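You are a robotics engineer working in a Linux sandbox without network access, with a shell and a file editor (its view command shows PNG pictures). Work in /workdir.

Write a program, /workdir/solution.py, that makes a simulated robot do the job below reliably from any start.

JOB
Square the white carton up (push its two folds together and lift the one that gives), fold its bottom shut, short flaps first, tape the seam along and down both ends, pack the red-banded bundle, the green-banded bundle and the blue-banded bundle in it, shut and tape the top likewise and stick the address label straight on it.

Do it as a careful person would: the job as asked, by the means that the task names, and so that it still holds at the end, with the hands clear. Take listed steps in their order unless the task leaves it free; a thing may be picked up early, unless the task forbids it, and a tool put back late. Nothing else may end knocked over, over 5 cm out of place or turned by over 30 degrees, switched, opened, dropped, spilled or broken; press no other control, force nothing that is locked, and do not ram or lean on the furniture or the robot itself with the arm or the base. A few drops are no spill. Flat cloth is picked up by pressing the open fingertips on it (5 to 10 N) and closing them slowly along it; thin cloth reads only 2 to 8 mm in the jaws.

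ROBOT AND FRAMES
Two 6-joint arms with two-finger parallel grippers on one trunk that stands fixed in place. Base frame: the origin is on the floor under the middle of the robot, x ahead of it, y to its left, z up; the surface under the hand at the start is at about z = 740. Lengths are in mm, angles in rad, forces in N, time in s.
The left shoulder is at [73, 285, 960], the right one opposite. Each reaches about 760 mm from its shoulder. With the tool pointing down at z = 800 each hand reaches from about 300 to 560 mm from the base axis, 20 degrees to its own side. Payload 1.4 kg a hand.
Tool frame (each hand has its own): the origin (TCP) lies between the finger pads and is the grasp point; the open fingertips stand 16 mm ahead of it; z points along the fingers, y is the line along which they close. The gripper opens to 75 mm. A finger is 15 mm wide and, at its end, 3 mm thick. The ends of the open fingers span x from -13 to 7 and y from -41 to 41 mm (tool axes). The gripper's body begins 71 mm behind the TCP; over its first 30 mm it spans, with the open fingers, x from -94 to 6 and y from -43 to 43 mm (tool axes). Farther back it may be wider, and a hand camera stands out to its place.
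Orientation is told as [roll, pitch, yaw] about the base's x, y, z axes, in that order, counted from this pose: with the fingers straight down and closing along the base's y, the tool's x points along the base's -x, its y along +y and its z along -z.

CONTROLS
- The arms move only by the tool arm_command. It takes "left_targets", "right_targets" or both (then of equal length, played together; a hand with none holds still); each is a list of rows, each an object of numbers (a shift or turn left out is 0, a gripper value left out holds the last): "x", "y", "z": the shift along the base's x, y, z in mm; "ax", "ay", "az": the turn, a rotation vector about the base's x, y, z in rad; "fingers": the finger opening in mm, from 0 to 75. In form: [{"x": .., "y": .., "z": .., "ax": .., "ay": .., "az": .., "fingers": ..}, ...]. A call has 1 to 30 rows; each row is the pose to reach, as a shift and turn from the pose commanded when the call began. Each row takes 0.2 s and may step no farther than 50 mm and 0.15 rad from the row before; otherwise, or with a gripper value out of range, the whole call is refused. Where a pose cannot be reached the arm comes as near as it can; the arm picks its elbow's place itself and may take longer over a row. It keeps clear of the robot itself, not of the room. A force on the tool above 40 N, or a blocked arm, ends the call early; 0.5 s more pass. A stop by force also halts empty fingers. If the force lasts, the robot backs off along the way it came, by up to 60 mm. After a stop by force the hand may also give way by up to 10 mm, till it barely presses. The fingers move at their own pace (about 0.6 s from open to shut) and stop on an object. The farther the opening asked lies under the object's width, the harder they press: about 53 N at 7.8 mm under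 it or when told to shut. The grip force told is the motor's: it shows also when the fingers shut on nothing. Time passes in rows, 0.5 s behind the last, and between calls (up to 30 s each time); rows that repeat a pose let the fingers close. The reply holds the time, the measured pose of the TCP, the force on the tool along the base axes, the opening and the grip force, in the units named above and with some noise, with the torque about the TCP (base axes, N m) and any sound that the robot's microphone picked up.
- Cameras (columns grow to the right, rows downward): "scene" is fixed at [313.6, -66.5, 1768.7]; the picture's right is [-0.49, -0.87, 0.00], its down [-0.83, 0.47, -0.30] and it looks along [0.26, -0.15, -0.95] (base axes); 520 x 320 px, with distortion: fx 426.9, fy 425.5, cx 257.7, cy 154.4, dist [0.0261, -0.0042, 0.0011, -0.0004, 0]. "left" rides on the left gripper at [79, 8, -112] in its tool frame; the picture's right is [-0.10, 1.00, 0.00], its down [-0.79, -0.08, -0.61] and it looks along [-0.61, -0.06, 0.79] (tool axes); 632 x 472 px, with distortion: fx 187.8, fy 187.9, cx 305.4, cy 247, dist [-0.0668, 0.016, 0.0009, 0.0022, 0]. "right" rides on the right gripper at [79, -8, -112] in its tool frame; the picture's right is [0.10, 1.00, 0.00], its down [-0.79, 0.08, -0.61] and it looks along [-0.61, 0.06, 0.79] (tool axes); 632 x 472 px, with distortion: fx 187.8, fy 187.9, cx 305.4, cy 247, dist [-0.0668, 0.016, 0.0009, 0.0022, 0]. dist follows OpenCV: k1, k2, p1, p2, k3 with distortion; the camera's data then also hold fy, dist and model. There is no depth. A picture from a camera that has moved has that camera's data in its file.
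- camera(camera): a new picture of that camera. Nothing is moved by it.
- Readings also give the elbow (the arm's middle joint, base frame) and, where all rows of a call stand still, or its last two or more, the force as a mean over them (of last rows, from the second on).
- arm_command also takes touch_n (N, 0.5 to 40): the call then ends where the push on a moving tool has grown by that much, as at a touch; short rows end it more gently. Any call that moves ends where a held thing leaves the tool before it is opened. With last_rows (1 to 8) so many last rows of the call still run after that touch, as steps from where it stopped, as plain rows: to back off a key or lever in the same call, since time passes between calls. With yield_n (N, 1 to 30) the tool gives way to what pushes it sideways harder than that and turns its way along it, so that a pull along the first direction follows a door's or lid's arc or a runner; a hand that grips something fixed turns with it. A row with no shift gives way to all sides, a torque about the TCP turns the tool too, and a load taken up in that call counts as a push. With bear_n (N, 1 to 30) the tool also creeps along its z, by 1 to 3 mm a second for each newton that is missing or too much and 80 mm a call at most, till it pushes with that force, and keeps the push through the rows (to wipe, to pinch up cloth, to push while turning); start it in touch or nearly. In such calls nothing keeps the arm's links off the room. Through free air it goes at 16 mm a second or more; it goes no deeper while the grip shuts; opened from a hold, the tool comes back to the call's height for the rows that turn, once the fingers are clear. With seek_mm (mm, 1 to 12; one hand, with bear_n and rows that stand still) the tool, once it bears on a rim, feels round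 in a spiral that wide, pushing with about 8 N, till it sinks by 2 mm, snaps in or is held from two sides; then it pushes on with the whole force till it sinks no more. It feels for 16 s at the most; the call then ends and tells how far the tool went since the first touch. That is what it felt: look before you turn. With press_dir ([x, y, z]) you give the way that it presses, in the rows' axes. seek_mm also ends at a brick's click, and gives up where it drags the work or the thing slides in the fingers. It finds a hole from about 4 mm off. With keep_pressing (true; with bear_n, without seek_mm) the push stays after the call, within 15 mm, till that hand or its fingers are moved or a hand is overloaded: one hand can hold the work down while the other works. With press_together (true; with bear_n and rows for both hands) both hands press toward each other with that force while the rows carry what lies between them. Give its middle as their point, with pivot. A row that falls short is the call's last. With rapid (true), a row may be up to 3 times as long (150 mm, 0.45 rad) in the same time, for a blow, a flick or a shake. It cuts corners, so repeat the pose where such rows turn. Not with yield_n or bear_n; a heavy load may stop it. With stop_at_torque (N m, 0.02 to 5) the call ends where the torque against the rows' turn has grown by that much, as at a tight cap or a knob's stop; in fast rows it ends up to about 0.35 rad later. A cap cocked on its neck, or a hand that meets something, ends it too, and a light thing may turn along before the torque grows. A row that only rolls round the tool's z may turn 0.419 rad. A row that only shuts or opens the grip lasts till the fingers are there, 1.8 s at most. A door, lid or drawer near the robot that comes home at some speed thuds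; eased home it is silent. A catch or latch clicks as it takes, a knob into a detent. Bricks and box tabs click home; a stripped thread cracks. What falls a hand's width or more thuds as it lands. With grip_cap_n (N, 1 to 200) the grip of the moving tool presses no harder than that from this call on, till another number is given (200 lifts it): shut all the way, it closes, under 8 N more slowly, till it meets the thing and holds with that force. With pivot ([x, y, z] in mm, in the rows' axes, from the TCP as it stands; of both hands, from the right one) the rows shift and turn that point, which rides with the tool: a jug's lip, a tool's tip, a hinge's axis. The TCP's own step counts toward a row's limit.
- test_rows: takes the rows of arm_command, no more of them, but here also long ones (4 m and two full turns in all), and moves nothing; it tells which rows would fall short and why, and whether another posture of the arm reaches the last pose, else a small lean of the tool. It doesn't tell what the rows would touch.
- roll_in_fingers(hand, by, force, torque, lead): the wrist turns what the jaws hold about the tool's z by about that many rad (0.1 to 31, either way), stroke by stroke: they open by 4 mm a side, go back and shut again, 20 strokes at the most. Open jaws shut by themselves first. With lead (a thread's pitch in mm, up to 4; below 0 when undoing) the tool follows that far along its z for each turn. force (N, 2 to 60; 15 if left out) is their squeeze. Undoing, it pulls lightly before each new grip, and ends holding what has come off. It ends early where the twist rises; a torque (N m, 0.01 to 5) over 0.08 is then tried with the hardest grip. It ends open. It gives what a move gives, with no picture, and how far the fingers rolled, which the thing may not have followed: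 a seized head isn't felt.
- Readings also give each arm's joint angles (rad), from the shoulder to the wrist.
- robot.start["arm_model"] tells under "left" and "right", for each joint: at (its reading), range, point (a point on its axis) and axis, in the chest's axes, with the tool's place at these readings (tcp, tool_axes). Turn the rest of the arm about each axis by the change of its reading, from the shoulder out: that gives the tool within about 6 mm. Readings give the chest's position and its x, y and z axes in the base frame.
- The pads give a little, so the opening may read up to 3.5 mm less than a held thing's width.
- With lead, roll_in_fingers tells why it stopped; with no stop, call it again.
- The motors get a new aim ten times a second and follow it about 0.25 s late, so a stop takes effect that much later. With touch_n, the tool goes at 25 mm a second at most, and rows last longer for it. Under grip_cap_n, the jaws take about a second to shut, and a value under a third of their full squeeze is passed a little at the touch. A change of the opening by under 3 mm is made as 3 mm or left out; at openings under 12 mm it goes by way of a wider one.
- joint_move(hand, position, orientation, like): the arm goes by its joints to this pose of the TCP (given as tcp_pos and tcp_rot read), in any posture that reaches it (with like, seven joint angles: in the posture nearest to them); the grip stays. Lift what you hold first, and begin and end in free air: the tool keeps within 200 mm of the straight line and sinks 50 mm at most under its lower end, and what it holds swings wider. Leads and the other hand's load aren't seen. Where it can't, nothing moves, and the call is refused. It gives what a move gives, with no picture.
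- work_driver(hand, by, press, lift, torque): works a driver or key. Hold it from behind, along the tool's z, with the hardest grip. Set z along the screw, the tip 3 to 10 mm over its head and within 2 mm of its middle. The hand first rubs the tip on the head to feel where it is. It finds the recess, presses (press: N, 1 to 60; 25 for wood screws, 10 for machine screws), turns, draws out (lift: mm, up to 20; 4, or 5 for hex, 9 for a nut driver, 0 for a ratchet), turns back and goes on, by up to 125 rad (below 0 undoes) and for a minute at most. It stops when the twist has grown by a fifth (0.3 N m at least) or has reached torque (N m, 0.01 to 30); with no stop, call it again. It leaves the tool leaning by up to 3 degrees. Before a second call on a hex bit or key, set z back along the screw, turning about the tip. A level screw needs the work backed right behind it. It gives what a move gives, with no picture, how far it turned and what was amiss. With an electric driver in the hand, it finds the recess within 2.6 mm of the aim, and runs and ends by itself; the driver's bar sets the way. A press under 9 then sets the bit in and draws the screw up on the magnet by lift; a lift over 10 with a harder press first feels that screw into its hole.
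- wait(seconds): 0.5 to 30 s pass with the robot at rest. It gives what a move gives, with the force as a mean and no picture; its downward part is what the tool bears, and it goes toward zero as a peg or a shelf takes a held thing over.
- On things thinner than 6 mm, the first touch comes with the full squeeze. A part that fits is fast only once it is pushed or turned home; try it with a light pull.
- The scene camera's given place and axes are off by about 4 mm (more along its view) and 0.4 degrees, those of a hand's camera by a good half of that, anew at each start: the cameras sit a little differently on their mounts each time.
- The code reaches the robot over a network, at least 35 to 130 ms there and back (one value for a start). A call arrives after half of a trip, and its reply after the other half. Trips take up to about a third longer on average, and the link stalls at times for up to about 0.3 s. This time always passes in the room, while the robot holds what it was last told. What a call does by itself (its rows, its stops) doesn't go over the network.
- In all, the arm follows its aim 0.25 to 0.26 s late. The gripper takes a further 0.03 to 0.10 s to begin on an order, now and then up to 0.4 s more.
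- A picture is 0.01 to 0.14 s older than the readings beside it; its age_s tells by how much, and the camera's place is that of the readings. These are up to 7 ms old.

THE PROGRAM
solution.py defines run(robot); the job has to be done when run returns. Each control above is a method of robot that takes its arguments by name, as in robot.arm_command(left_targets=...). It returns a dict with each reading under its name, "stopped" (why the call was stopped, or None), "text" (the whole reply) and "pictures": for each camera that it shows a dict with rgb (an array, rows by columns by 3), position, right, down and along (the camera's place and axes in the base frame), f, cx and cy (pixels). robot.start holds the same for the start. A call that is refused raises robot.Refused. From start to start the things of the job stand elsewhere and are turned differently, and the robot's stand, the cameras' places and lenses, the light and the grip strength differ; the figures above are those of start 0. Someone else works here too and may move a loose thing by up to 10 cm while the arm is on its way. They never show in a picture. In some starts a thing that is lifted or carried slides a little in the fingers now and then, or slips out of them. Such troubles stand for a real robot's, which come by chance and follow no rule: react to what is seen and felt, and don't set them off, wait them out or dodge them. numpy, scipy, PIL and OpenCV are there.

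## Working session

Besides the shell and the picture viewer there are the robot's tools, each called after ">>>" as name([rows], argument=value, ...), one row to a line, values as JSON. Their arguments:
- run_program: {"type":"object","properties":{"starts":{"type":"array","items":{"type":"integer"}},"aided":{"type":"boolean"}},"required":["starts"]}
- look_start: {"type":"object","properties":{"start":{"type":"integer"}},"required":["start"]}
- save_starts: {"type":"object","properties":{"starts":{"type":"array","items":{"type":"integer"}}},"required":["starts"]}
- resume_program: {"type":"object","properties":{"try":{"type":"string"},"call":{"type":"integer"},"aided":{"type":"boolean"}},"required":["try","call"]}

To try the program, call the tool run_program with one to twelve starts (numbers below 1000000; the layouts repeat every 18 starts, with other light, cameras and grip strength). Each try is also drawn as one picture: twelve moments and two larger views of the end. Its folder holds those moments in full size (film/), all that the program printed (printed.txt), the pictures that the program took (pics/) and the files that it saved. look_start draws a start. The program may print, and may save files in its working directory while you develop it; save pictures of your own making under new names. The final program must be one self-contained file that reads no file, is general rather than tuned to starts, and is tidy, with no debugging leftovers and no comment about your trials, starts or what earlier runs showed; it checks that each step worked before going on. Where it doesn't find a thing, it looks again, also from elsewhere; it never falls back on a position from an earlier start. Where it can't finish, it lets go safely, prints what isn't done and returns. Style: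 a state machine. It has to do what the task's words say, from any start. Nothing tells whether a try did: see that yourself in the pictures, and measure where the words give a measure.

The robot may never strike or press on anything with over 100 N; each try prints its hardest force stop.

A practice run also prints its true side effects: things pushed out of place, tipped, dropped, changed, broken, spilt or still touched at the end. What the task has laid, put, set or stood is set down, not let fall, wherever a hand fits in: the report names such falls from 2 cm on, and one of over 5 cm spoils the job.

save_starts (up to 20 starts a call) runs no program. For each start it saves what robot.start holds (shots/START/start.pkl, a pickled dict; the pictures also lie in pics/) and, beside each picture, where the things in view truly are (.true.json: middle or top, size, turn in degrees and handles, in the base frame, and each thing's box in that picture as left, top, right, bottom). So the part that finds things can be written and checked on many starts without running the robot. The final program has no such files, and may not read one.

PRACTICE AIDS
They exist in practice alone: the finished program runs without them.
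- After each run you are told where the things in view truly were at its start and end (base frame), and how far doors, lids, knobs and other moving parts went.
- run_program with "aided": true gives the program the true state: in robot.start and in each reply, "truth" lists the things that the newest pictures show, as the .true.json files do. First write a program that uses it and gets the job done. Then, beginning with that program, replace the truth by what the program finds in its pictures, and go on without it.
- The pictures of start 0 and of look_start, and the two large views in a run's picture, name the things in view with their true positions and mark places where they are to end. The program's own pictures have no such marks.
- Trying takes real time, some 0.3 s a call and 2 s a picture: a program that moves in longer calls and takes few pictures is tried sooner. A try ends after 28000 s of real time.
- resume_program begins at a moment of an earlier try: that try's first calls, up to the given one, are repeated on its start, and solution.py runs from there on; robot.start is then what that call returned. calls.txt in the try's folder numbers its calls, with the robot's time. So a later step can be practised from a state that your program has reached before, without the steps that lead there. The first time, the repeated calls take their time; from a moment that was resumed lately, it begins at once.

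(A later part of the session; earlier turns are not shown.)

```bash
cd /workdir && cat src/g_survey.py src/h_bundles.py src/i_open.py src/w_run.py
```

```text
# ---------------------------------------------------------------- getting to know the place

def overview(job):
    """Pictures of the whole table from high above."""
    arm, shots = job.right, []
    for heading, roll in ((0.55, 1.2), (1.0, 0), (0.15, -1.6), (-0.4, -1.2), (-1.0, -1.7), (-1.0, 1.2)):
        job.travel(arm, arm.tool([heading, -0.1, 1.45, 1.5, math.pi / 2, roll]))
        shots.append(job.shot(arm))
    return shots


def find_flat(shots):
    """The flat carton's pose and the sightings of it, in pictures that are not yet calibrated."""
    guesses = [search([shot], FLAT, flat_pose(350, -250, 0), (240, 300), 90, 20) for shot in shots]
    guesses += [slid(guess, (0, 0, 180)) for guess in guesses]
    seen = [list(filter(None, (sighting(shot, FLAT.at(guess)) for shot in shots))) for guess in guesses]
    return max(zip(guesses, seen), key=lambda pair: sum(len(one[1]) for one in pair[1]))


def find_table(shots, things):
    """The frame in the table's front left corner, x along its front, given places of things that lie on it."""
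    changes = grid(np.arange(-560, -30, 6), [0], span(24, 1.5))
    poses = flat_pose(*things.mean(0)[:2], 0) @ Pose(R=about(Z, (changes[:, 2] - 135) * DEG)) @ Pose(changes * X)
    poses = poses[poses.inverse().at(things)[..., 0].min(-1) > 15]
    side = poses[support(shots, TABLE_SIDE, poses, 7).argmax()]
    x = fit(shots, lambda x: TABLE_SIDE.at(side.nudged([x[0], 0, 0, 0, 0, x[1]])), (8, 2))[0]
    side = side.nudged([x[0], 0, 0, 0, 0, x[1]])
    depths = side.local(things)[:, 1].min() + np.arange(-260, -18, 3.0)
    points = side.at(grid(depths, np.arange(20, 900, 10), [0])[:, [1, 0, 2]])
    total, count = 0, 0
    for shot in shots:
        white, warm = (shot.colour_at(colour, points).reshape(len(depths), -1, 8) for colour in (whiteness, warmth))
        step = sum(np.abs((values[4:] - values[:-4]).mean(-1)) for values in (np.log(white + 0.1), warm))
        usual = middle(white[warm > 0.3])
        wood = ((warm[4:] > 0.3) & (white[:-4] < 1.25 * usual + 0.6)).all(-1) & np.isfinite(step)
        total, count = total + np.where(wood, np.minimum(step, 0.2), 0).sum(-1), count + wood.sum(-1)
    return side @ Pose(depths[2 + (total / (count + 15)).argmax()] * Y)


def feeder_part(shots, label):
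    """How much of the feeder's dark foot shows where it would, behind a label that lies so."""
    points = label.at(grid(span(50, 10), (50, 65, 78), [-50]))
    return sum(((shot.colour_at(warmth, points) < 0.1) & (shot.colour_at(whiteness, points) < 0.9)).sum()
               for shot in shots)


def place_things(job, shots):
    """Finds the things on the table in pictures, and notes them as obstacles. Gives the names of those not found."""
    missing = []
    for colour in BANDS:
        pose = locate_bundle(shots, colour, flat_pose(500, -50, 0), (300, 400))
        job.note_bundle(colour, pose) if pose else missing.append(f'the {colour}-banded bundle')
    pose, part = locate(shots, LABEL, flat_pose(640, -50, 0, LABEL_HEIGHT), (260, 360), 90, 9)
    pose = max((pose, slid(pose, (0, 0, 180))), key=lambda one: feeder_part(shots, one))
    job.note_label(pose) if part > 0.4 else missing.append('the label')
    pose, part = locate(shots, GUN, flat_pose(200, -550, 0, GUN_HEIGHT), (260, 240), 180, 12)
    job.note_gun(pose) if part > 0.4 else missing.append('the tape gun')
    pose, part = locate(shots, LEAFLET, flat_pose(520, -380, -125 * DEG), (260, 340), 60, 18)
    if part > 0.4:
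        job.things['leaflet'] = block(pose @ LEAN, (-215, 0, -30), (215, 312, 4))
    job.table = find_table(shots, np.array([pose.p for pose in (job.flat, *job.bundles.values())]))
    job.things['wall'] = block(job.table, (-200, -2000, -800), (0, 2000, 2000))
    return missing


def varied_views(job, arm, count):
    """Tool poses that show the flat carton from postures as unlike as can be, in a short order."""
    poses, _, part = job.viewpoints(arm, job.flat.at(FLAT.points[::8]), (200, 430), (0.45, 1), 15000)
    q = arm.reach(poses)[0]
    q = q[(job.clearance(arm, q) > 45) & (part > min(0.6, 0.8 * part.max()))]
    chosen, order = [arm.q], [arm.q]
    while len(chosen) <= min(count, len(q)):
        chosen.append(q[np.min([norm((q - one) * [1.5, 1.5, 1.5, 1, 1, 0.6]) for one in chosen], 0).argmax()])
    chosen.pop(0)
    while chosen:
        order.append(chosen.pop(int(np.argmin([np.abs(one - order[-1]).max() for one in chosen]))))
    return [arm.true_pose(one) for one in order[1:]]


def study_arm(job, arm, sightings):
    """Learns an arm's errors by looking at the flat carton from many sides. Gives the pictures."""
    shots = []
    for pose in varied_views(job, arm, 10):
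        job.travel(arm, pose, margin=30)
        shots.append(job.shot(arm))
        seen = sighting(shots[-1], FLAT.at(job.flat))
        if seen:
            sightings.append(seen)
            job.flat = calibrate(sightings, FLAT, job.flat)[0]
    return shots


def survey(job):
    """Finds the things, and learns from the flat carton how far the arms are off their readings."""
    job.rest(job.left)
    job.shot(job.left)
    shots = overview(job)
    guess, sightings = find_flat(shots)
    if len(sightings) < 2:
        raise Failed('the flat carton is not in sight')
    job.flat = calibrate(sightings, FLAT, guess)[0]
    job.note_flat(job.flat)
    place_things(job, shots)
    for arm in (job.right, job.left):
        study_arm(job, arm, sightings)
        job.rest(arm)
    if len(sightings) < 12:
        raise Failed('the flat carton was not seen often enough')
    missing = place_things(job, overview(job))
    if missing:
        raise Failed('not found: ' + ', '.join(missing))
    return shelve


# ---------------------------------------------------------------- handling the bundles

def both_ways(poses):
    return join(poses, Pose(R=about(Z, math.pi)) @ poses)


def pitched(degrees):
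    return about(Y, np.asarray(degrees) * DEG) @ READ_UPRIGHT


def sliding_grips():
    """Tool poses on a bundle's top: on both open fingertips, or on the side of the shut ones for the reach."""
    leans = np.concatenate([pitched([0, -15, -30, -42]),
                            about(Y, -62 * DEG) @ about(Z, np.array([-80, 80]) * DEG) @ READ_UPRIGHT])
    turns = (about(Z, np.arange(0, 360, 15) * DEG)[:, None] @ leans).reshape(-1, 3, 3)
    return stack([placed([x, 0, BUNDLE[2]], R, [-6 * np.sign(R[2, 0]) * (abs(R[2, 0]) > 0.1), 0, 16])
                  for x in (0, -25, 25) for R in turns])


BUNDLE_BALLS = grid((-40, -13, 13, 40), (-18.5, 18.5), (9, 25), [9])
FOOT = grid((-49, -16, 16, 49), (-27.5, 0, 27.5), [17])
GRIPS = both_ways(stack([Pose([x, 0, 23], R) for R in pitched(span(45, 7.5)) for x in (0, -20, 20)]))
PACK_GRIPS = both_ways(stack([Pose([12, 0, 23], pitched(20))]))
SLIDES = sliding_grips()
SLIDE_OPENINGS = np.where(np.abs(SLIDES.R[:, 2, 1]) < 0.1, 30, 0)
SHELF_PLACES = slid(Pose(SHELF_TOP * Z), grid((55, 80), (-105, -10, 85), (-15, 0, 15)))


def grip_scores(job, arm, colour, pose, grips, opening=68):
    """Scores grips of a bundle at a pose, and the way down to them."""
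    options = dict(opening=opening, touching=True, ignore=('arm', 'bundle ' + colour))
    return np.minimum(*(job.rate(arm, pose @ grips + height * Z, **options) for height in (0, 45)))


def find_bundle(job, colour):
    """Looks for a bundle where it was last, and then all over the table."""
    pose = job.bundles[colour]
    arm = job.nearer_arm(pose.p)
    job.rest(job.other(arm))
    found = locate_bundle([job.look_from(arm, pose.at(FOOT + 20 * Z))], colour, pose, 130)
    if not found:
        job.rest(job.left)
        found = locate_bundle(overview(job), colour, flat_pose(450, -150, 0), (350, 500))
    if not found:
        raise Failed(f'the {colour}-banded bundle is lost')
    job.note_bundle(colour, found)


def come_over(job, arm, colour, grip, height, opening):
    """Brings the hand over its grip of a bundle, and gives the bundle's pose as seen from there."""
    planned = job.bundles[colour]
    job.rest(job.other(arm))
    job.travel(arm, planned @ grip + height * Z, opening)
    found = locate_bundle([job.shot(arm)], colour, planned, 120)
    job.note_bundle(colour, found) if found else find_bundle(job, colour)
    if not found or np.max(np.divide(planned.gap(found), (30, 0.3))) > 1 or arm.reach(found @ grip)[1] < -0.01:
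        raise Failed(f'the {colour}-banded bundle is not where it was')
    job.move(arm, found @ grip + (height - 12) * Z)
    job.settle(arm, 1.5)
    return found


def pick_bundle(job, arm, colour, grip):
    pose = come_over(job, arm, colour, grip, 50, 74)
    job.move(arm, pose @ grip, speed=60)
    if arm.true_pose().p[2] > arm.aim.pose.p[2] + 8 or not 49 < job.grip(arm, 0) < 60:
        job.grip(arm, 74)
        job.shift(arm, 50 * Z)
        raise Failed(f'the {colour}-banded bundle was not gripped')
    del job.things['bundle ' + colour]
    arm.hold(grip, BUNDLE_BALLS, 0.8)
    job.shift(arm, 40 * Z, speed=80)


def set_down(job, arm, pose, opening):
    """Lowers what the hand holds till it stands, and lets go."""
    job.move(arm, pose + 4 * Z, speed=60)
    job.move(arm, pose + -3 * Z, push=-2 * Z, speed=30)
    job.move(arm, Pose([*pose.p[:2], arm.true_pose().p[2]], pose.R))
    job.grip(arm, opening)


def carry_bundle(job, arm, colour, grip, goal):
    pick_bundle(job, arm, colour, grip)
    job.travel(arm, goal @ grip + 30 * Z)
    set_down(job, arm, goal @ grip, 72)
    job.note_bundle(colour, goal)
    job.shift(arm, 50 * Z)
    found = locate_bundle([job.shot(arm)], colour, goal, 30)
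    job.note_bundle(colour, found) if found else find_bundle(job, colour)


def drag(job, arm, start, end, force):
    """Presses the fingertips on something that lies on the table, and draws it along."""
    job.move(arm, start, push=-3 * Z, speed=40)
    pull = 0.3 * force * unit(end.p - start.p + 1e-6)
    steps = [Step(start.toward(end, part), -force * Z + pull * (part > 0)) for part in np.linspace(0, 1, 5)]
    job.follow({arm: steps}, 60)
    job.follow({arm: [Step(arm.true_pose()), Step(arm.true_pose() + 45 * Z)]}, 80)


def slide_bundle(job, arm, colour, number, goal):
    pose = come_over(job, arm, colour, SLIDES[number], 35, SLIDE_OPENINGS[number])
    drag(job, arm, pose @ SLIDES[number], goal @ SLIDES[number], 6)
    job.note_bundle(colour, goal)
    find_bundle(job, colour)


def move_bundle(job, colour, goals, worth, good):
    """Carries or slides a bundle to the goal of most worth that is good. Tells whether there was one."""
    pose, name, options = job.bundles[colour], 'bundle ' + colour, []
    goals, worth = goals[worth > 0], np.tile(worth[worth > 0], 2)
    goals = join(goals, goals @ Pose(R=about(Z, math.pi)))
    near = (norm(goals.p - pose.p) < 200) & (goals.p[:, 2] < TABLE + 10) & (goals.R[:, :, 0] @ pose.R[:, 0] > 0.2)
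    for k in np.flatnonzero(near):
        swept = stack([pose.toward(goals[k], part) for part in np.linspace(0.15, 1, 8)])
        near[k] = (job.table_room(swept.at(FOOT), (name,)) > np.linspace(-6, 6, 8)).all()
    for arm in job.arms:
        for grips, opening, cost, allowed in ((GRIPS, 68, np.abs(GRIPS.p[:, 0]) / 200, worth > 0),
                                              (SLIDES, 30, 0.4 * (SLIDE_OPENINGS == 0), near)):
            first = grip_scores(job, arm, colour, pose, grips, opening) - cost
            usable, among = np.flatnonzero(first > 0.15), np.flatnonzero(allowed)
            if len(usable) and len(among):
                scores = np.minimum(arm.reach(goals[among][:, None] @ grips[usable])[1] / 0.2, first[usable])
                options += [(worth[k] + 0.5 * row.max() - 0.2 * (grips is SLIDES), arm, grips, opening, goals[k],
                             usable[np.argsort(-row)[:min(4, (row > 0.15).sum())]])
                            for k, row in zip(among, scores) if row.max() > 0.15]
    for _, arm, grips, opening, goal, numbers in sorted(options, key=lambda option: -option[0])[:400]:
        last = grip_scores(job, arm, colour, goal, grips[numbers], opening)
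        if last.max() > 0.3 and good(goal):
            number = numbers[(last > min(last.max(), 0.6) - 0.01).argmax()]
            if grips is SLIDES:
                slide_bundle(job, arm, colour, number, goal)
            else:
                carry_bundle(job, arm, colour, GRIPS[number], goal)
            return True
    return False


def to_shelf(job, colour):
    room = np.min([np.full(len(SHELF_PLACES.p), 60.0)]
                  + [bundle_block(pose).distance(SHELF_PLACES.at(FOOT)).min(-1)
                     for other, pose in job.bundles.items() if other != colour], 0)
    ease = np.minimum(*(job.right.reach(SHELF_PLACES[:, None] @ PACK_GRIPS + height * Z)[1] for height in (0, 60)))
    worth = np.where(room > 22, np.minimum(ease.max(1) / 0.25, 1), -1)
    return move_bundle(job, colour, SHELF_PLACES, worth - norm(SHELF_PLACES.p - job.bundles[colour].p) / 1500,
                       lambda goal: grip_scores(job, job.right, colour, goal, PACK_GRIPS).max() > 0.4)


def into_reach(job, colour):
    goals = slid(job.bundles[colour], grid(span(175, 25), span(175, 25), span(60, 30)))
    room = job.table_room(goals.at(FOOT), ('bundle ' + colour,))
    ease = np.max([np.clip(arm.reach(goals[:, None] @ GRIPS)[1] / 0.2, 0, 1).sum(1) for arm in job.arms], 0)
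    worth = np.where(room > 15, np.minimum(ease / 20 + np.minimum(room, 40) / 100 - 0.4, 1), -1)
    return move_bundle(job, colour, goals, worth - norm(goals.p - job.bundles[colour].p) / 1000,
                       lambda goal: max(grip_scores(job, arm, colour, goal, GRIPS).max() for arm in job.arms) > 0.5)


def shelve(job):
    """Makes room on the table: the bundles wait on the robot's own shelf till the carton is ready."""
    for colour in BANDS:
        if 'bundle ' + colour not in job.things:
            find_bundle(job, colour)
    lying = [colour for colour, pose in job.bundles.items() if pose.p[2] < TABLE + 10]
    if not lying:
        return place_flat
    if any(to_shelf(job, colour) for colour in lying) or any(into_reach(job, colour) for colour in lying):
        return shelve
    raise Failed('no bundle can be reached')


# ---------------------------------------------------------------- squaring the carton up

FINGER_EDGE = np.array([7.0, 0, 16])
FLAT_RIM = np.vstack([grid(span(185, 37), (-127, 127), [6]), grid((-185, 185), span(127, 42), [6])])
FLAT_GRIPS = stack([placed(spot, about(Z, roll * DEG) @ R, TIP) for spot in grid((0, -50, 50), (0, -50, 50), [11])
                    for roll in (0, 90, 180, 270) for R in pitched([0, -20, 20])])
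STOP_LEANS = (0, 0.1, 0.2, 0.3)


def fold_stop(lean, opened=0):
    """The shut left fingers against the left fold, in the flat carton's frame, with the walls opened by degrees."""
    return placed([-187.6, 0, 1.3 + 7 * lean], about(Y, -0.2 * opened * DEG) @ axes([0.466, lean, -1], y=-X), TIP)


def fold_lifter(opened=2):
    """The open right fingers under the right fold, which swings up on an arc."""
    spot = [35.1 + 150 * math.cos(opened * DEG), 0, 3.2 + 150 * math.sin(opened * DEG)]
    return placed(spot, axes([-0.675, 0, -1], x=-X), FINGER_EDGE)


def squeeze_scores(job, flats):
    """Scores an array of poses of the flat carton for being squared up there, for each lean of the left hand."""
    options = dict(touching=True, ignore=('arm', 'carton'))
    right = np.min([job.rate(job.right, flats @ fold_lifter(angle) + 12 * Z, opening=64, **options)
                    for angle in (2, 50, 95, 135)], 0)
    left = [np.min([job.rate(job.left, flats @ fold_stop(lean, angle) + 12 * Z, opening=0, **options)
                    for angle in (0, 95)], 0) - lean for lean in STOP_LEANS]
    lying = job.table_room(flats.at(grid((-185, -75, 35), (-150, 150), [60])), ('carton', 'wall'), overhang=130)
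    return np.minimum(left, np.minimum(right, lying / 20))


def find_flat_again(job, arm=None, reach=130):
    """Looks for the flat carton, from where a hand stands or else from above."""
    shot = job.shot(arm) if arm else job.look_from(job.right, job.flat.at(FLAT_RIM), (260, 400), (0.75, 1))
    pose, part = locate([shot], FLAT, job.flat, reach, reach / 3, 10 if reach > 50 else 4)
    if part < 0.5 and not arm:
        pose, part = locate(overview(job), FLAT, job.flat, 200, 60, 14)
    if part < 0.4:
        raise Failed('the flat carton is not to be seen')
    job.note_flat(pose)
    return pose


def place_flat(job):
    """Draws the flat carton to where both hands can get at its folds."""
    arm = job.right
    job.rest(job.left)
    flat = find_flat_again(job)
    xs, ys, yaws = range(290, 501, 15), range(-380, -139, 15), range(-120, -74, 5)
    goals = slid(Pose(TABLE * Z), grid(xs, ys, yaws))
    score = np.minimum(squeeze_scores(job, goals).max(0), job.table_room(goals.at(FLAT_RIM), ('carton',), 110) / 25)
    score = uniform_filter(np.clip(score, -0.3, 1).reshape(len(xs), len(ys), -1), 3, mode='constant').ravel()
    if squeeze_scores(job, stack([flat])).max() > min(0.45, 0.7 * score.max()):
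        return square_up
    for number in np.argsort(norm(goals.p - flat.p) / 1000 - score)[:60]:
        swing = wrap(yaw_of(goals[number]) - yaw_of(flat)) / DEG
        goal = slid(goals[number], (0, 0, 0.15 * swing + np.clip(swing, -3, 3)))
        swept = stack([flat.toward(goal, part) for part in np.linspace(0, 1, 7)])
        grips = job.rate(arm, swept[:, None] @ FLAT_GRIPS + 12 * Z, touching=True, ignore=('carton',)).min(0)
        if grips.max() > 0.2 and job.table_room(swept[1:].at(FLAT_RIM), ('carton',), 150).min() > -5:
            grip = FLAT_GRIPS[(grips - norm(FLAT_GRIPS.p[:, :2]) / 150 + FLAT_GRIPS.R[:, 2, 2] * -2).argmax()]
            job.travel(arm, flat @ grip + 30 * Z, 75)
            drag(job, arm, flat @ grip, goal @ grip, 8)
            job.note_flat(goals[number])
            return place_flat
    raise Failed('there is no room to square the carton up')


def square_up(job):
    """Pushes the folds together, lifts the right one, and bends the walls on past square so that they stay."""
    left, right, flat = job.left, job.right, job.flat
    lean = STOP_LEANS[squeeze_scores(job, stack([flat])).argmax()]
    job.travel(right, flat @ (fold_lifter() + (12, 0, 25)), 64)
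    job.travel(left, flat @ (fold_stop(lean) + (-8, 0, 20)), 0)
    for arm in job.arms:
        job.settle(arm, 2)
    frames = {arm: find_flat_again(job, arm, 20) for arm in job.arms}
    along = flat.R[:, 0]
    stop, lifter = frames[left] @ fold_stop(lean), frames[right] @ fold_lifter()
    job.follow({left: [Step(stop + -6 * along, -5 * Z)], right: [Step(lifter + 6 * along, -5 * Z)]}, 25)
    for force, down, up in ((6, 3, 0), (12, 3, 0), (18, 3, 0), (18, 0, 4), (18, 0, 12), (18, 0, 24)):
        job.follow({left: [Step(stop, force * along - 3 * Z)],
                    right: [Step(lifter + up * Z, -force * along - down * Z, point=FINGER_EDGE)]}, 30)
        job.trace(force, up)
        if abs(norm(left.true_pose().p - right.true_pose().p) - norm(stop.p - lifter.p)) > 20:
            raise Failed('a hand has slipped off its fold')
        if force < 18:
            stop, lifter = Pose(left.true_pose().p, stop.R), Pose(right.true_pose().p, lifter.R)
    frames = {left: stop @ fold_stop(lean).inverse(), right: lifter @ fold_lifter().inverse()}

    def lifting(angle, force, down):
        way = flat.R @ unit([220 + 150 * math.cos(angle * DEG), 0, 150 * math.sin(angle * DEG)])
        return {left: [Step(frames[left] @ fold_stop(lean, angle), force * way * [1, 1, 0] - 3 * Z)],
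                right: [Step(frames[right] @ fold_lifter(angle), -force * way - down * Z, point=FINGER_EDGE)]}

    for stage in ((25, 10, 0), (35, 6, 0), (50, 4, 0), (70, 4, 0), (90, 3, 2), (95, 1, 5)):
        job.follow(lifting(*stage), 40)
        job.trace(*stage)
    job.move(left, left.true_pose() + -35 * along + 25 * Z)
    job.shift(left, -70 * along + 60 * Z)
    for angle, down in ((110, 3), (122, 2), (135, 2), (135, 2), (120, 1), (105, 1), (95, 0)):
        job.follow({right: lifting(angle, 0, down)[right]}, 50)
        job.trace(angle, down)
    job.shift(right, 35 * Z + 20 * along, speed=50)
    del job.things['carton']
    job.note_carton(Carton(flat @ Pose([-75 + 12, 0, 77], about(X, -math.pi / 2)), 9 * DEG))
    return stand_up


# ---------------------------------------------------------------- the state machine

PATIENCE = 3


def run(robot):
    work(Job(robot), survey)


def work(job, state):
    failures, visits = Counter(), Counter()
    while state:
        visits[state] += 1
        try:
            if visits[state] > 14:
                raise Failed('it does not get on')
            state = enter(job, state)
        except (Failed, job.robot.Refused) as reason:
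            failures[state] += 1
            print(f'{state.__name__}: {reason}')
            if failures[state] > PATIENCE:
                return


def enter(job, state):
    return state(job)
```

```bash
cd /workdir && cat src/dbg.py src/e2.py mk.sh go.sh p.sh an/lib.py; cat dry.py
```

```text
import pickle, time, os, base64, zlib
np.set_printoptions(precision=2, suppress=True, linewidth=200)
TRUTH, BASE, STATE, DRY = {}, 0, None, 'DRY' in os.environ
def keep(name, what):
    with open(name, 'ab') as f: pickle.dump(what, f)
_note = Body.note
def note(self, reply):
    self.reply = reply; self.calls = getattr(self, 'calls', BASE - 1) + 1
    keep('log.pkl', {k: v for k, v in reply.items() if k not in ('pictures', 'arm_model')})
    for t in reply.get('truth') or []: TRUTH[t['name']] = t
    if reply.get('stopped'): print("STOP", self.calls, reply['stopped'][:150])
    for k in reply:
        if 'out of reach' in k: print("SHORT", self.calls, k[:5], reply[k])
    if reply.get('sound') or 'sound' in reply.get('text', ''): print("SOUND", self.calls, [l for l in reply['text'].split('\n') if 'sound' in l])
    return _note(self, reply)
Body.note = note
def plain(o, top=False):
    if isinstance(o, Arm) and not top: return ('@arm', o.name)
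    if isinstance(o, (Body, np.random.Generator, Shot)) and not top: return ('@body',)
    if callable(o): return ('@f', o.__name__)
    if type(o).__name__ in globals() and hasattr(o, '__dict__') and isinstance(globals()[type(o).__name__], type):
        return ('@', type(o).__name__, {k: plain(v) for k, v in o.__dict__.items() if k not in ('robot', 'reply', 'random', 'calls')})
    if isinstance(o, dict): return ('@d', [(plain(k), plain(v)) for k, v in o.items()])
    if isinstance(o, list): return [plain(v) for v in o]
    if isinstance(o, tuple): return ('@t', [plain(v) for v in o])
    return o
def unplain(o, b):
    if isinstance(o, list): return [unplain(v, b) for v in o]
    if not isinstance(o, tuple): return o
    if o[0] == '@arm': return getattr(b, o[1])
    if o[0] == '@body': return None
    if o[0] == '@f': return globals()[o[1]]
    if o[0] == '@t': return tuple(unplain(v, b) for v in o[1])
    if o[0] == '@d': return {unplain(k, b): unplain(v, b) for k, v in o[1]}
    c = globals()[o[1]]; x = c.__new__(c); x.__dict__.update({k: unplain(v, b) for k, v in o[2].items()}); return x
def frozen(b): return dict(arms=[plain(a, True) for a in b.arms], job=plain(b, True), truth=dict(TRUTH))
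def thaw(b, s):
    for a, d in zip(b.arms, s['arms']): a.__dict__.update(unplain(d, b).__dict__)
    b.__dict__.update(unplain(s['job'], b).__dict__); TRUTH.update({**s['truth'], **TRUTH})
def dump(b, tag=None): keep('state.pkl', (b.calls, tag, pickle.dumps(frozen(b))))
def restore(b):
    thaw(b, pickle.loads(zlib.decompress(base64.b64decode(STATE))))
    if DRY: b.robot.P = {a.name: (a.sent.p, a.sent.R) for a in b.arms}
_shot = Job.shot
def shot_(self, arm):
    s = _shot(self, arm); s.call = self.calls; s.truth = {t['name']: t for t in self.reply.get('truth') or []}
    pic = {k: v for k, v in self.reply['pictures'][arm.name].items() if k != 'rgb'}
    keep('shots.pkl', (self.calls, arm.name, pic, frozen(self), s.truth)); return s
Job.shot = shot_
def true_flat(T=None):
    T = T or TRUTH; lw, bw = T['white carton left wall'], T['white carton back wall']
    x = unit((np.array(bw['pivot']) - lw['pivot']) * [1, 1, 0]); c = np.array(bw['pivot']) - 185.3 * x
    return flat_pose(c[0], c[1], math.atan2(x[1], x[0]))
def true_pose_of(name, T=None):
    t = (T or TRUTH)[name]; return flat_pose(*t['centre'][:2], t['yaw'] * DEG)
def off(A, B, turn_=360):
    return '(%.0f %.0f %.1f)' % (*(A.p - B.p)[:2], ((yaw_of(A) - yaw_of(B)) / DEG + turn_ / 2) % turn_ - turn_ / 2)
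def why(b, arm, pose, **kw):
    q, room = arm.reach(pose); out = {'room': round(float(room), 2)}
    names = list(b.things) + ['arm']
    for n in names:
        c = float(b.clearance(arm, q, ignore=tuple(m for m in names if m != n), touching=True, **kw))
        base = float(b.clearance(arm, q, ignore=tuple(names), touching=True, **kw))
        if c < base - 1e-6 and c < 20: out[n] = round(c)
    out['base'] = round(base); print('why', arm.name, out, np.round(q, 2))
def true_box(T):
    """The carton as the truth has it, upright, or None"""
    K = Carton(Pose()); A, B = [], []
    th = [t['now'] if 'back' not in n else 180 - t['now'] for U in (T, TRUTH) for n, t in U.items() if 'wall' in n and 'now' in t]
    if not th: return None
    K.skew = (90 - th[0]) * DEG
    for side in SIDES:
        ts = {'front': 'back', 'back': 'front'}.get(side, side); t = T.get(f'white carton {ts} wall')
        if t: A.append(K.wall(side).at([0, 0, 1.5])); B.append(t['centre'])
        for end, e in ((1, 'top'), (-1, 'bottom')):
            n = f'white carton {ts} {e} flap'; t = T.get(n) or TRUTH.get(n)
            if t: K.angles[side, end] = t['now'] * DEG
            if n in T: A.append(K.flap(side, end).at([0, 38.5, 1.5])); B.append(t['centre'])
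    if len(A) < 3: return None
    A, B = np.array(A), np.array(B); R = Rotation.align_vectors(B - B.mean(0), A - A.mean(0))[0].as_matrix()
    K.pose = Pose(B.mean(0) - R @ A.mean(0), R); fit_ = np.abs(K.pose.at(A) - B).max()
    if R[2, 2] < -0.7: K = K.turned_over()
    K.fit = fit_; K.n = len(A); return K
def box_text(K):
    if K is None: return 'no box'
    P = K.pose; fl = ' '.join(f"{s[0].upper()}{a / DEG:.0f}" for (s, e), a in K.angles.items() if e > 0) + ''.join(f" {s[0]}{a / DEG:.0f}" for (s, e), a in K.angles.items() if e < 0 and 3 < abs(a / DEG) < 86)
    return f"{np.round(P.p)} yaw {yaw_of(P) / DEG:.0f} {'' if P.R[2, 2] > 0.9995 else np.round(P.R[2], 2)} th {90 - K.skew / DEG:.0f} {fl}" + (f" fit {K.fit:.0f}" if getattr(K, 'fit', 0) > 4 else '')
def now(b): return {t['name']: t for t in b.reply.get('truth') or []}
def show_box(b, tag=''): print(f"[{b.calls}] {tag} {box_text(true_box(now(b)))}")
def brief(b, arm, F=None, point=TIP):
    F = F or Pose(); p = arm.true_pose()
    print(f"   {arm.name[0]} {np.round(F.local(p.at(point)))} off{np.round((p.at(point) - arm.aim.pose.at(point)) @ F.R)} F{np.round(-arm.force @ F.R)}")
UNTIL = ()
def enter(job, state):
    dump(job, state.__name__); print(f'[{job.calls}] ->', state.__name__, f"t={job.reply.get('t', 0):.0f} real={time.time() - T0:.0f}")
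    return None if state.__name__ in UNTIL else state(job)
T0 = time.time()
def resumed(robot):
    job = Job(robot)
    if STATE: restore(job)
    for a in job.arms: a.__dict__.setdefault('held', 0.0)
    return job
def traced(name, text):
    f = globals()[name]
    def g(*a, **k):
        r = f(*a, **k); print('  ', name, text(r, *a, **k)); return r
    g.__name__ = name; globals()[name] = g
def bundle_off(c, P): return 'None' if not P else off(P, true_pose_of(c + '-banded bundle'), 180) if c + '-banded bundle' in TRUTH else '?'
if DRY:
    def locate_bundle(shots, colour, pose, reach): return pose
    def locate(shots, outline, pose, *a, **k): return pose, 1.0
def trace(self, *tag):
    K = true_box(now(self)); print(f"   [{self.calls}]", *tag, '|', box_text(K), '|', *[f"{a.name[0]}{np.round((a.true_pose().p - a.aim.pose.p) @ (K or Carton(Pose())).pose.R)}" for a in self.arms])
Job.trace = trace
def run(robot):
    job = resumed(robot)
    try: main(job)
    finally: dump(job, 'end'); print('end', job.calls); print(' ' * 2500)
if DRY:
    _tp = Arm.true_pose
    Arm.true_pose = lambda self, bent=None, errors=None: self.aim.pose if bent is None and self.aim else _tp(self, bent, errors)
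PATIENCE = 1
def stand_up(job):
    K = job.carton; print('guess', box_text(K)); show_box(job)
    pts = K.pose.at(grid((-110, 110), (-75, 75), (-127, 0, 127)))
    for arm in job.arms:
        job.rest(job.other(arm))
        for k in range(2): job.look_from(arm, pts, (280, 400), (0.4, 1)); show_box(job)
    return None
traced('locate_bundle', lambda r, s, c, p, reach: (c, len(s), bundle_off(c, r)))
traced('carry_bundle', lambda r, job, arm, c, g, goal: (arm.name, c, goal.p, TRUTH[c + '-banded bundle']['centre']))
traced('slide_bundle', lambda r, job, arm, c, n, goal: (arm.name, c, goal.p, TRUTH[c + '-banded bundle']['centre'], off(job.bundles[c], goal)))
traced('find_flat_again', lambda r, job, *a: (r.p, round(yaw_of(r) / DEG), off(r, true_flat())))
def main(job):
    if STATE:
        for c in BANDS: job.note_bundle(c, slid(true_pose_of(c + '-banded bundle'), (*(job.flat.p - true_flat().p)[:2], 0)))
        for a in job.arms: job.rebase(a)
    work(job, shelve if STATE else survey)
#!/bin/bash
python3 /workdir/mk.py "$@"
#!/bin/bash
# go.sh eN.py RUN CALL : build and dry-run
cd /workdir; ./mk.sh $1 $2 $3 && timeout 550 python3 dry.py $2 $3 2>&1 | cut -c1-180 | grep -v '^ *$' | tail -${4:-12}
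#!/bin/bash
# p.sh RUN [lines] [width]: the tails of what the tries of a run printed
for d in $(ls -d /workdir/runs/$1* | sort -V); do echo "== $(basename $d)"; grep -v '^ *$' $d/printed.txt | cut -c1-${3:-230} | tail -${2:-6}; done
import glob,pickle,json,os,sys
os.environ['DRY']='1'
def load():
    return ''.join(open(f).read() for f in sorted(glob.glob('/workdir/src/[a-w]_*.py'))+['/workdir/src/dbg.py'])
def truth(n):
    return {t['name']:t for f in glob.glob(f'/workdir/shots/{n}/pics/*.true.json') for t in json.load(open(f))['things']}
class Rb:
    def __init__(s,n=1): s.start=pickle.load(open(f'/workdir/shots/{n}/start.pkl','rb'))
def records(f):
    out=[]; f=open(f,'rb')
    while True:
        try: out.append(pickle.load(f))
        except EOFError: return out
def rundir(r): return sorted(glob.glob(f'/workdir/runs/{r}'+('' if '_' in r else '*')))[-1]
def stored(r, calls=None, last=True):
    """the job (as at the last picture loaded) and the shots of a run"""
    d=rundir(r); job=Job(Rb(1)); shots=[]
    recs=records(d+'/shots.pkl'); files=sorted((f for f in glob.glob(d+'/pics/*.png') if 'scene' not in f), key=lambda f:int(os.path.basename(f).split('_')[0]))[-len(recs):]
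    for (call,name,pic,fz,T),f in zip(recs,files):
        if calls is not None and call not in calls: continue
        TRUTH.clear(); thaw(job,fz); pic['rgb']=cv2.imread(f)[...,::-1].copy()
        s=Shot(job,getattr(job,name),pic); s.call=call; s.truth=T; shots.append(s)
    return job,shots
def draw(s, *outlines, gamma=0.8, blocks=()):
    im=(255*(s.rgb/255.)**gamma).astype(np.uint8)[...,::-1].copy(); im[s.blank]=im[s.blank]*0.6+(40,0,40); c=s.camera()
    for o,col in zip(outlines,((0,255,0),(0,0,255),(255,0,0),(0,255,255),(255,0,255),(255,255,0))*3):
        ok=o.faces(c.p)
        for t in blocks: ok&=~t.hides(c.p,o.points)
        for p in s.pixels(c.local(o.points[ok])):
            if np.abs(p).max()<2000: im[min(max(int(p[1]+.5),0),im.shape[0]-1),min(max(int(p[0]+.5),0),im.shape[1]-1)]=col; cv2.circle(im,(int(p[0]+.5),int(p[1]+.5)),1,col,-1)
    im=im[::-1,::-1].copy(); cv2.putText(im,str(getattr(s,'call',''))+s.arm.name[0],(30,40),0,0.7,(0,255,255),2); return im
def sheet(ims,n=3,scale=0.75,name='a'):
    ims=[cv2.resize(i,None,fx=scale,fy=scale,interpolation=cv2.INTER_AREA if scale<1 else cv2.INTER_CUBIC) for i in ims]
    while len(ims)%n: ims.append(ims[0]*0)
    cv2.imwrite(f'/workdir/v/{name}.png',np.vstack([np.hstack(ims[i:i+n]) for i in range(0,len(ims),n)]))
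os.makedirs('/tmp/dry',exist_ok=True); os.chdir('/tmp/dry')
"""dry.py RUN CALL | shots/N : runs solution.py on an ideal kinematic robot, to catch slips in the code"""
import inspect,sys,glob,pickle,os,runpy,numpy as np
from scipy.spatial.transform import Rotation as Rot
def log(d):
    out=[]; f=open(d+'/log.pkl','rb')
    while True:
        try: out.append(pickle.load(f))
        except EOFError: return out
U=np.diag([-1.,1,-1])
class Mock:
    class Refused(Exception): pass
    def __init__(s,start):
        s.start=start; s.r=dict(start); s.r['stopped']=None; s.r['text']=''; s.pics=pickle.load(open('/workdir/shots/1/start.pkl','rb'))
        s.P={h:(np.array(start[h+'_tcp_pos'],float),Rot.from_euler('xyz',start[h+'_tcp_rot']).as_matrix()@U) for h in('left','right')}
    def arm_command(s,left_targets=None,right_targets=None,**kw):
        for h,T in(('left',left_targets),('right',right_targets)):
            if not T: continue
            assert len(T)<=30; p0,R0=s.P[h]; pl,Rl=p0,R0
            for t in T:
                p=p0+[t.get(k,0) for k in 'xyz']; R=Rot.from_rotvec([t.get(k,0) for k in('ax','ay','az')]).as_matrix()@R0
                assert np.linalg.norm(p-pl)<=50 and Rot.from_matrix(R@Rl.T).magnitude()<=.15,('step',np.linalg.norm(p-pl),Rot.from_matrix(R@Rl.T).magnitude()); pl,Rl=p,R
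                if 'fingers' in t:
                    names=' '.join(f.function for f in inspect.stack(0)); w=0
                    if ' grip ' in names: w=54.5 if 'bundle' in names else 21.7 if 'gun' in names else 0.3 if 'label' in names else 2.5
                    s.r[h+'_opening']=max(t['fingers'],w)
            s.P[h]=(p,R); s.r[h+'_tcp_pos']=list(p); s.r[h+'_tcp_rot']=list(Rot.from_matrix(R@U).as_euler('xyz'))
        return dict(s.r)
    def wait(s,seconds): return dict(s.r)
    def test_rows(s,**k): return dict(text='')
    def camera(s,camera):
        pic=dict(s.pics['pictures'][camera])
        if camera!='scene':
            p0=np.array(s.pics[camera+'_tcp_pos']); R0=Rot.from_euler('xyz',s.pics[camera+'_tcp_rot']).as_matrix()@U; p,R=s.P[camera]
            pic['position']=p+R@R0.T@(pic['position']-p0)
            for k in('right','down','along'): pic[k]=R@R0.T@pic[k]
        return {**s.r,'pictures':{camera:pic}}
if __name__=='__main__':
    a=sys.argv[1]
    if a.startswith('shots'):
        import json
        st=pickle.load(open(a+'/start.pkl','rb')); st['truth']=[t for f in glob.glob(a+'/pics/*.true.json') for t in json.load(open(f))['things']]
    else:
        d=sorted(glob.glob(f'/workdir/runs/{a}'+('' if '_' in a else '*')))[-1]; L=log(d); import re; m=re.findall(r'^BASE = (\d+)',open(d+'/solution.py').read(),re.M); n=int(sys.argv[2])-(int(m[-1]) if m else 0); st={}; T={}
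        for l in L[:n+1]:
            st.update(l); T={k:v for k,v in T.items() if 'white carton' not in k or not l.get('truth')}; T.update({t['name']:t for t in l.get('truth') or []})
        st={k:v for k,v in st.items() if 'out of reach' not in k and k not in ('sound',)}; st['truth']=list(T.values())
    os.environ['DRY']='1'; os.makedirs('/tmp/dry',exist_ok=True); os.chdir('/tmp/dry'); os.system('rm -f /tmp/dry/*')
    runpy.run_path('/workdir/solution.py')['run'](Mock(st))
```

```bash
cd /workdir && wc -l old/x/* old/e/e3*.py old/e/e4*.py old/e/e5*.py old/e/e6*.py | tail -50; cat mk.py; grep -h SHORT runs/*/printed.txt | cut -c1-260 | sort | uniq | wc -l; grep -h SHORT runs/081*/printed.txt | cut -c1-300 | head -5
```

```text
   40 old/x/x_flip.py
   70 old/x/x_fold.py
   64 old/x/x_gun.py
   42 old/x/x_iron.py
    9 old/x/x_label.py
   43 old/x/x_lib.py
   98 old/x/x_pack.py
   49 old/x/x_pinch.py
   44 old/x/x_shut.py
   13 old/e/e30.py
   11 old/e/e31.py
   14 old/e/e32.py
    9 old/e/e33.py
   15 old/e/e34.py
   11 old/e/e35.py
   13 old/e/e36.py
   10 old/e/e37.py
   12 old/e/e38.py
    6 old/e/e39.py
   16 old/e/e40.py
   10 old/e/e41.py
   11 old/e/e42.py
   13 old/e/e43.py
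   10 old/e/e44.py
   13 old/e/e45.py
   12 old/e/e46.py
   19 old/e/e47.py
   12 old/e/e48.py
    8 old/e/e49.py
    6 old/e/e50.py
   23 old/e/e51.py
   20 old/e/e52.py
    7 old/e/e53.py
   23 old/e/e54.py
   12 old/e/e55.py
    7 old/e/e56.py
    8 old/e/e57.py
   10 old/e/e58.py
    7 old/e/e59.py
   11 old/e/e60.py
  831 total
"""mk.py [eN.py|final] [RUN CALL]: builds solution.py, with the state of an earlier run at a call"""
import sys,glob,pickle,zlib,base64,py_compile,os
os.chdir('/workdir/src'); a=sys.argv[1:]
files=sorted(glob.glob('[a-w]_*.py'))
if a[0]!='final': files+=['dbg.py']+sorted(glob.glob('x_*.py'))+[a[0]]
s=''.join(open(f).read() for f in files)
if len(a)>1:
    d=sorted(glob.glob(f'/workdir/runs/{a[1]}'+('' if '_' in a[1] else '*')))[-1]; n=int(a[2]); best=None; s+=f'\nBASE = {n}\n'
    f=open(d+'/state.pkl','rb')
    while True:
        try: k,tag,v=pickle.load(f)
        except EOFError: break
        if k<=n: best=(k,tag,v)
    print('state of call',best[:2]); s+=f'STATE = {base64.b64encode(zlib.compress(best[2]))!r}\n'
open('../solution.py','w').write(s); py_compile.compile('../solution.py',doraise=True)
62
SHORT 80 right row 2 (row 2: the arm would meet the robot's body; short by 6.0 mm and 0.017 rad)
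SHORT 109 right row 1 (row 1: the arm would meet the robot's body; short by 4.0 mm and 0.0 rad)
SHORT 132 right row 7 (row 7: the arm would meet the robot's body; short by 5.0 mm and 0.017 rad)
SHORT 133 right row 1 (row 1: the arm would meet the robot's body; short by 3.0 mm and 0.017 rad)
SHORT 134 right row 2 (row 2: the arm would meet the robot's body; short by 7.0 mm and 0.035 rad)
```

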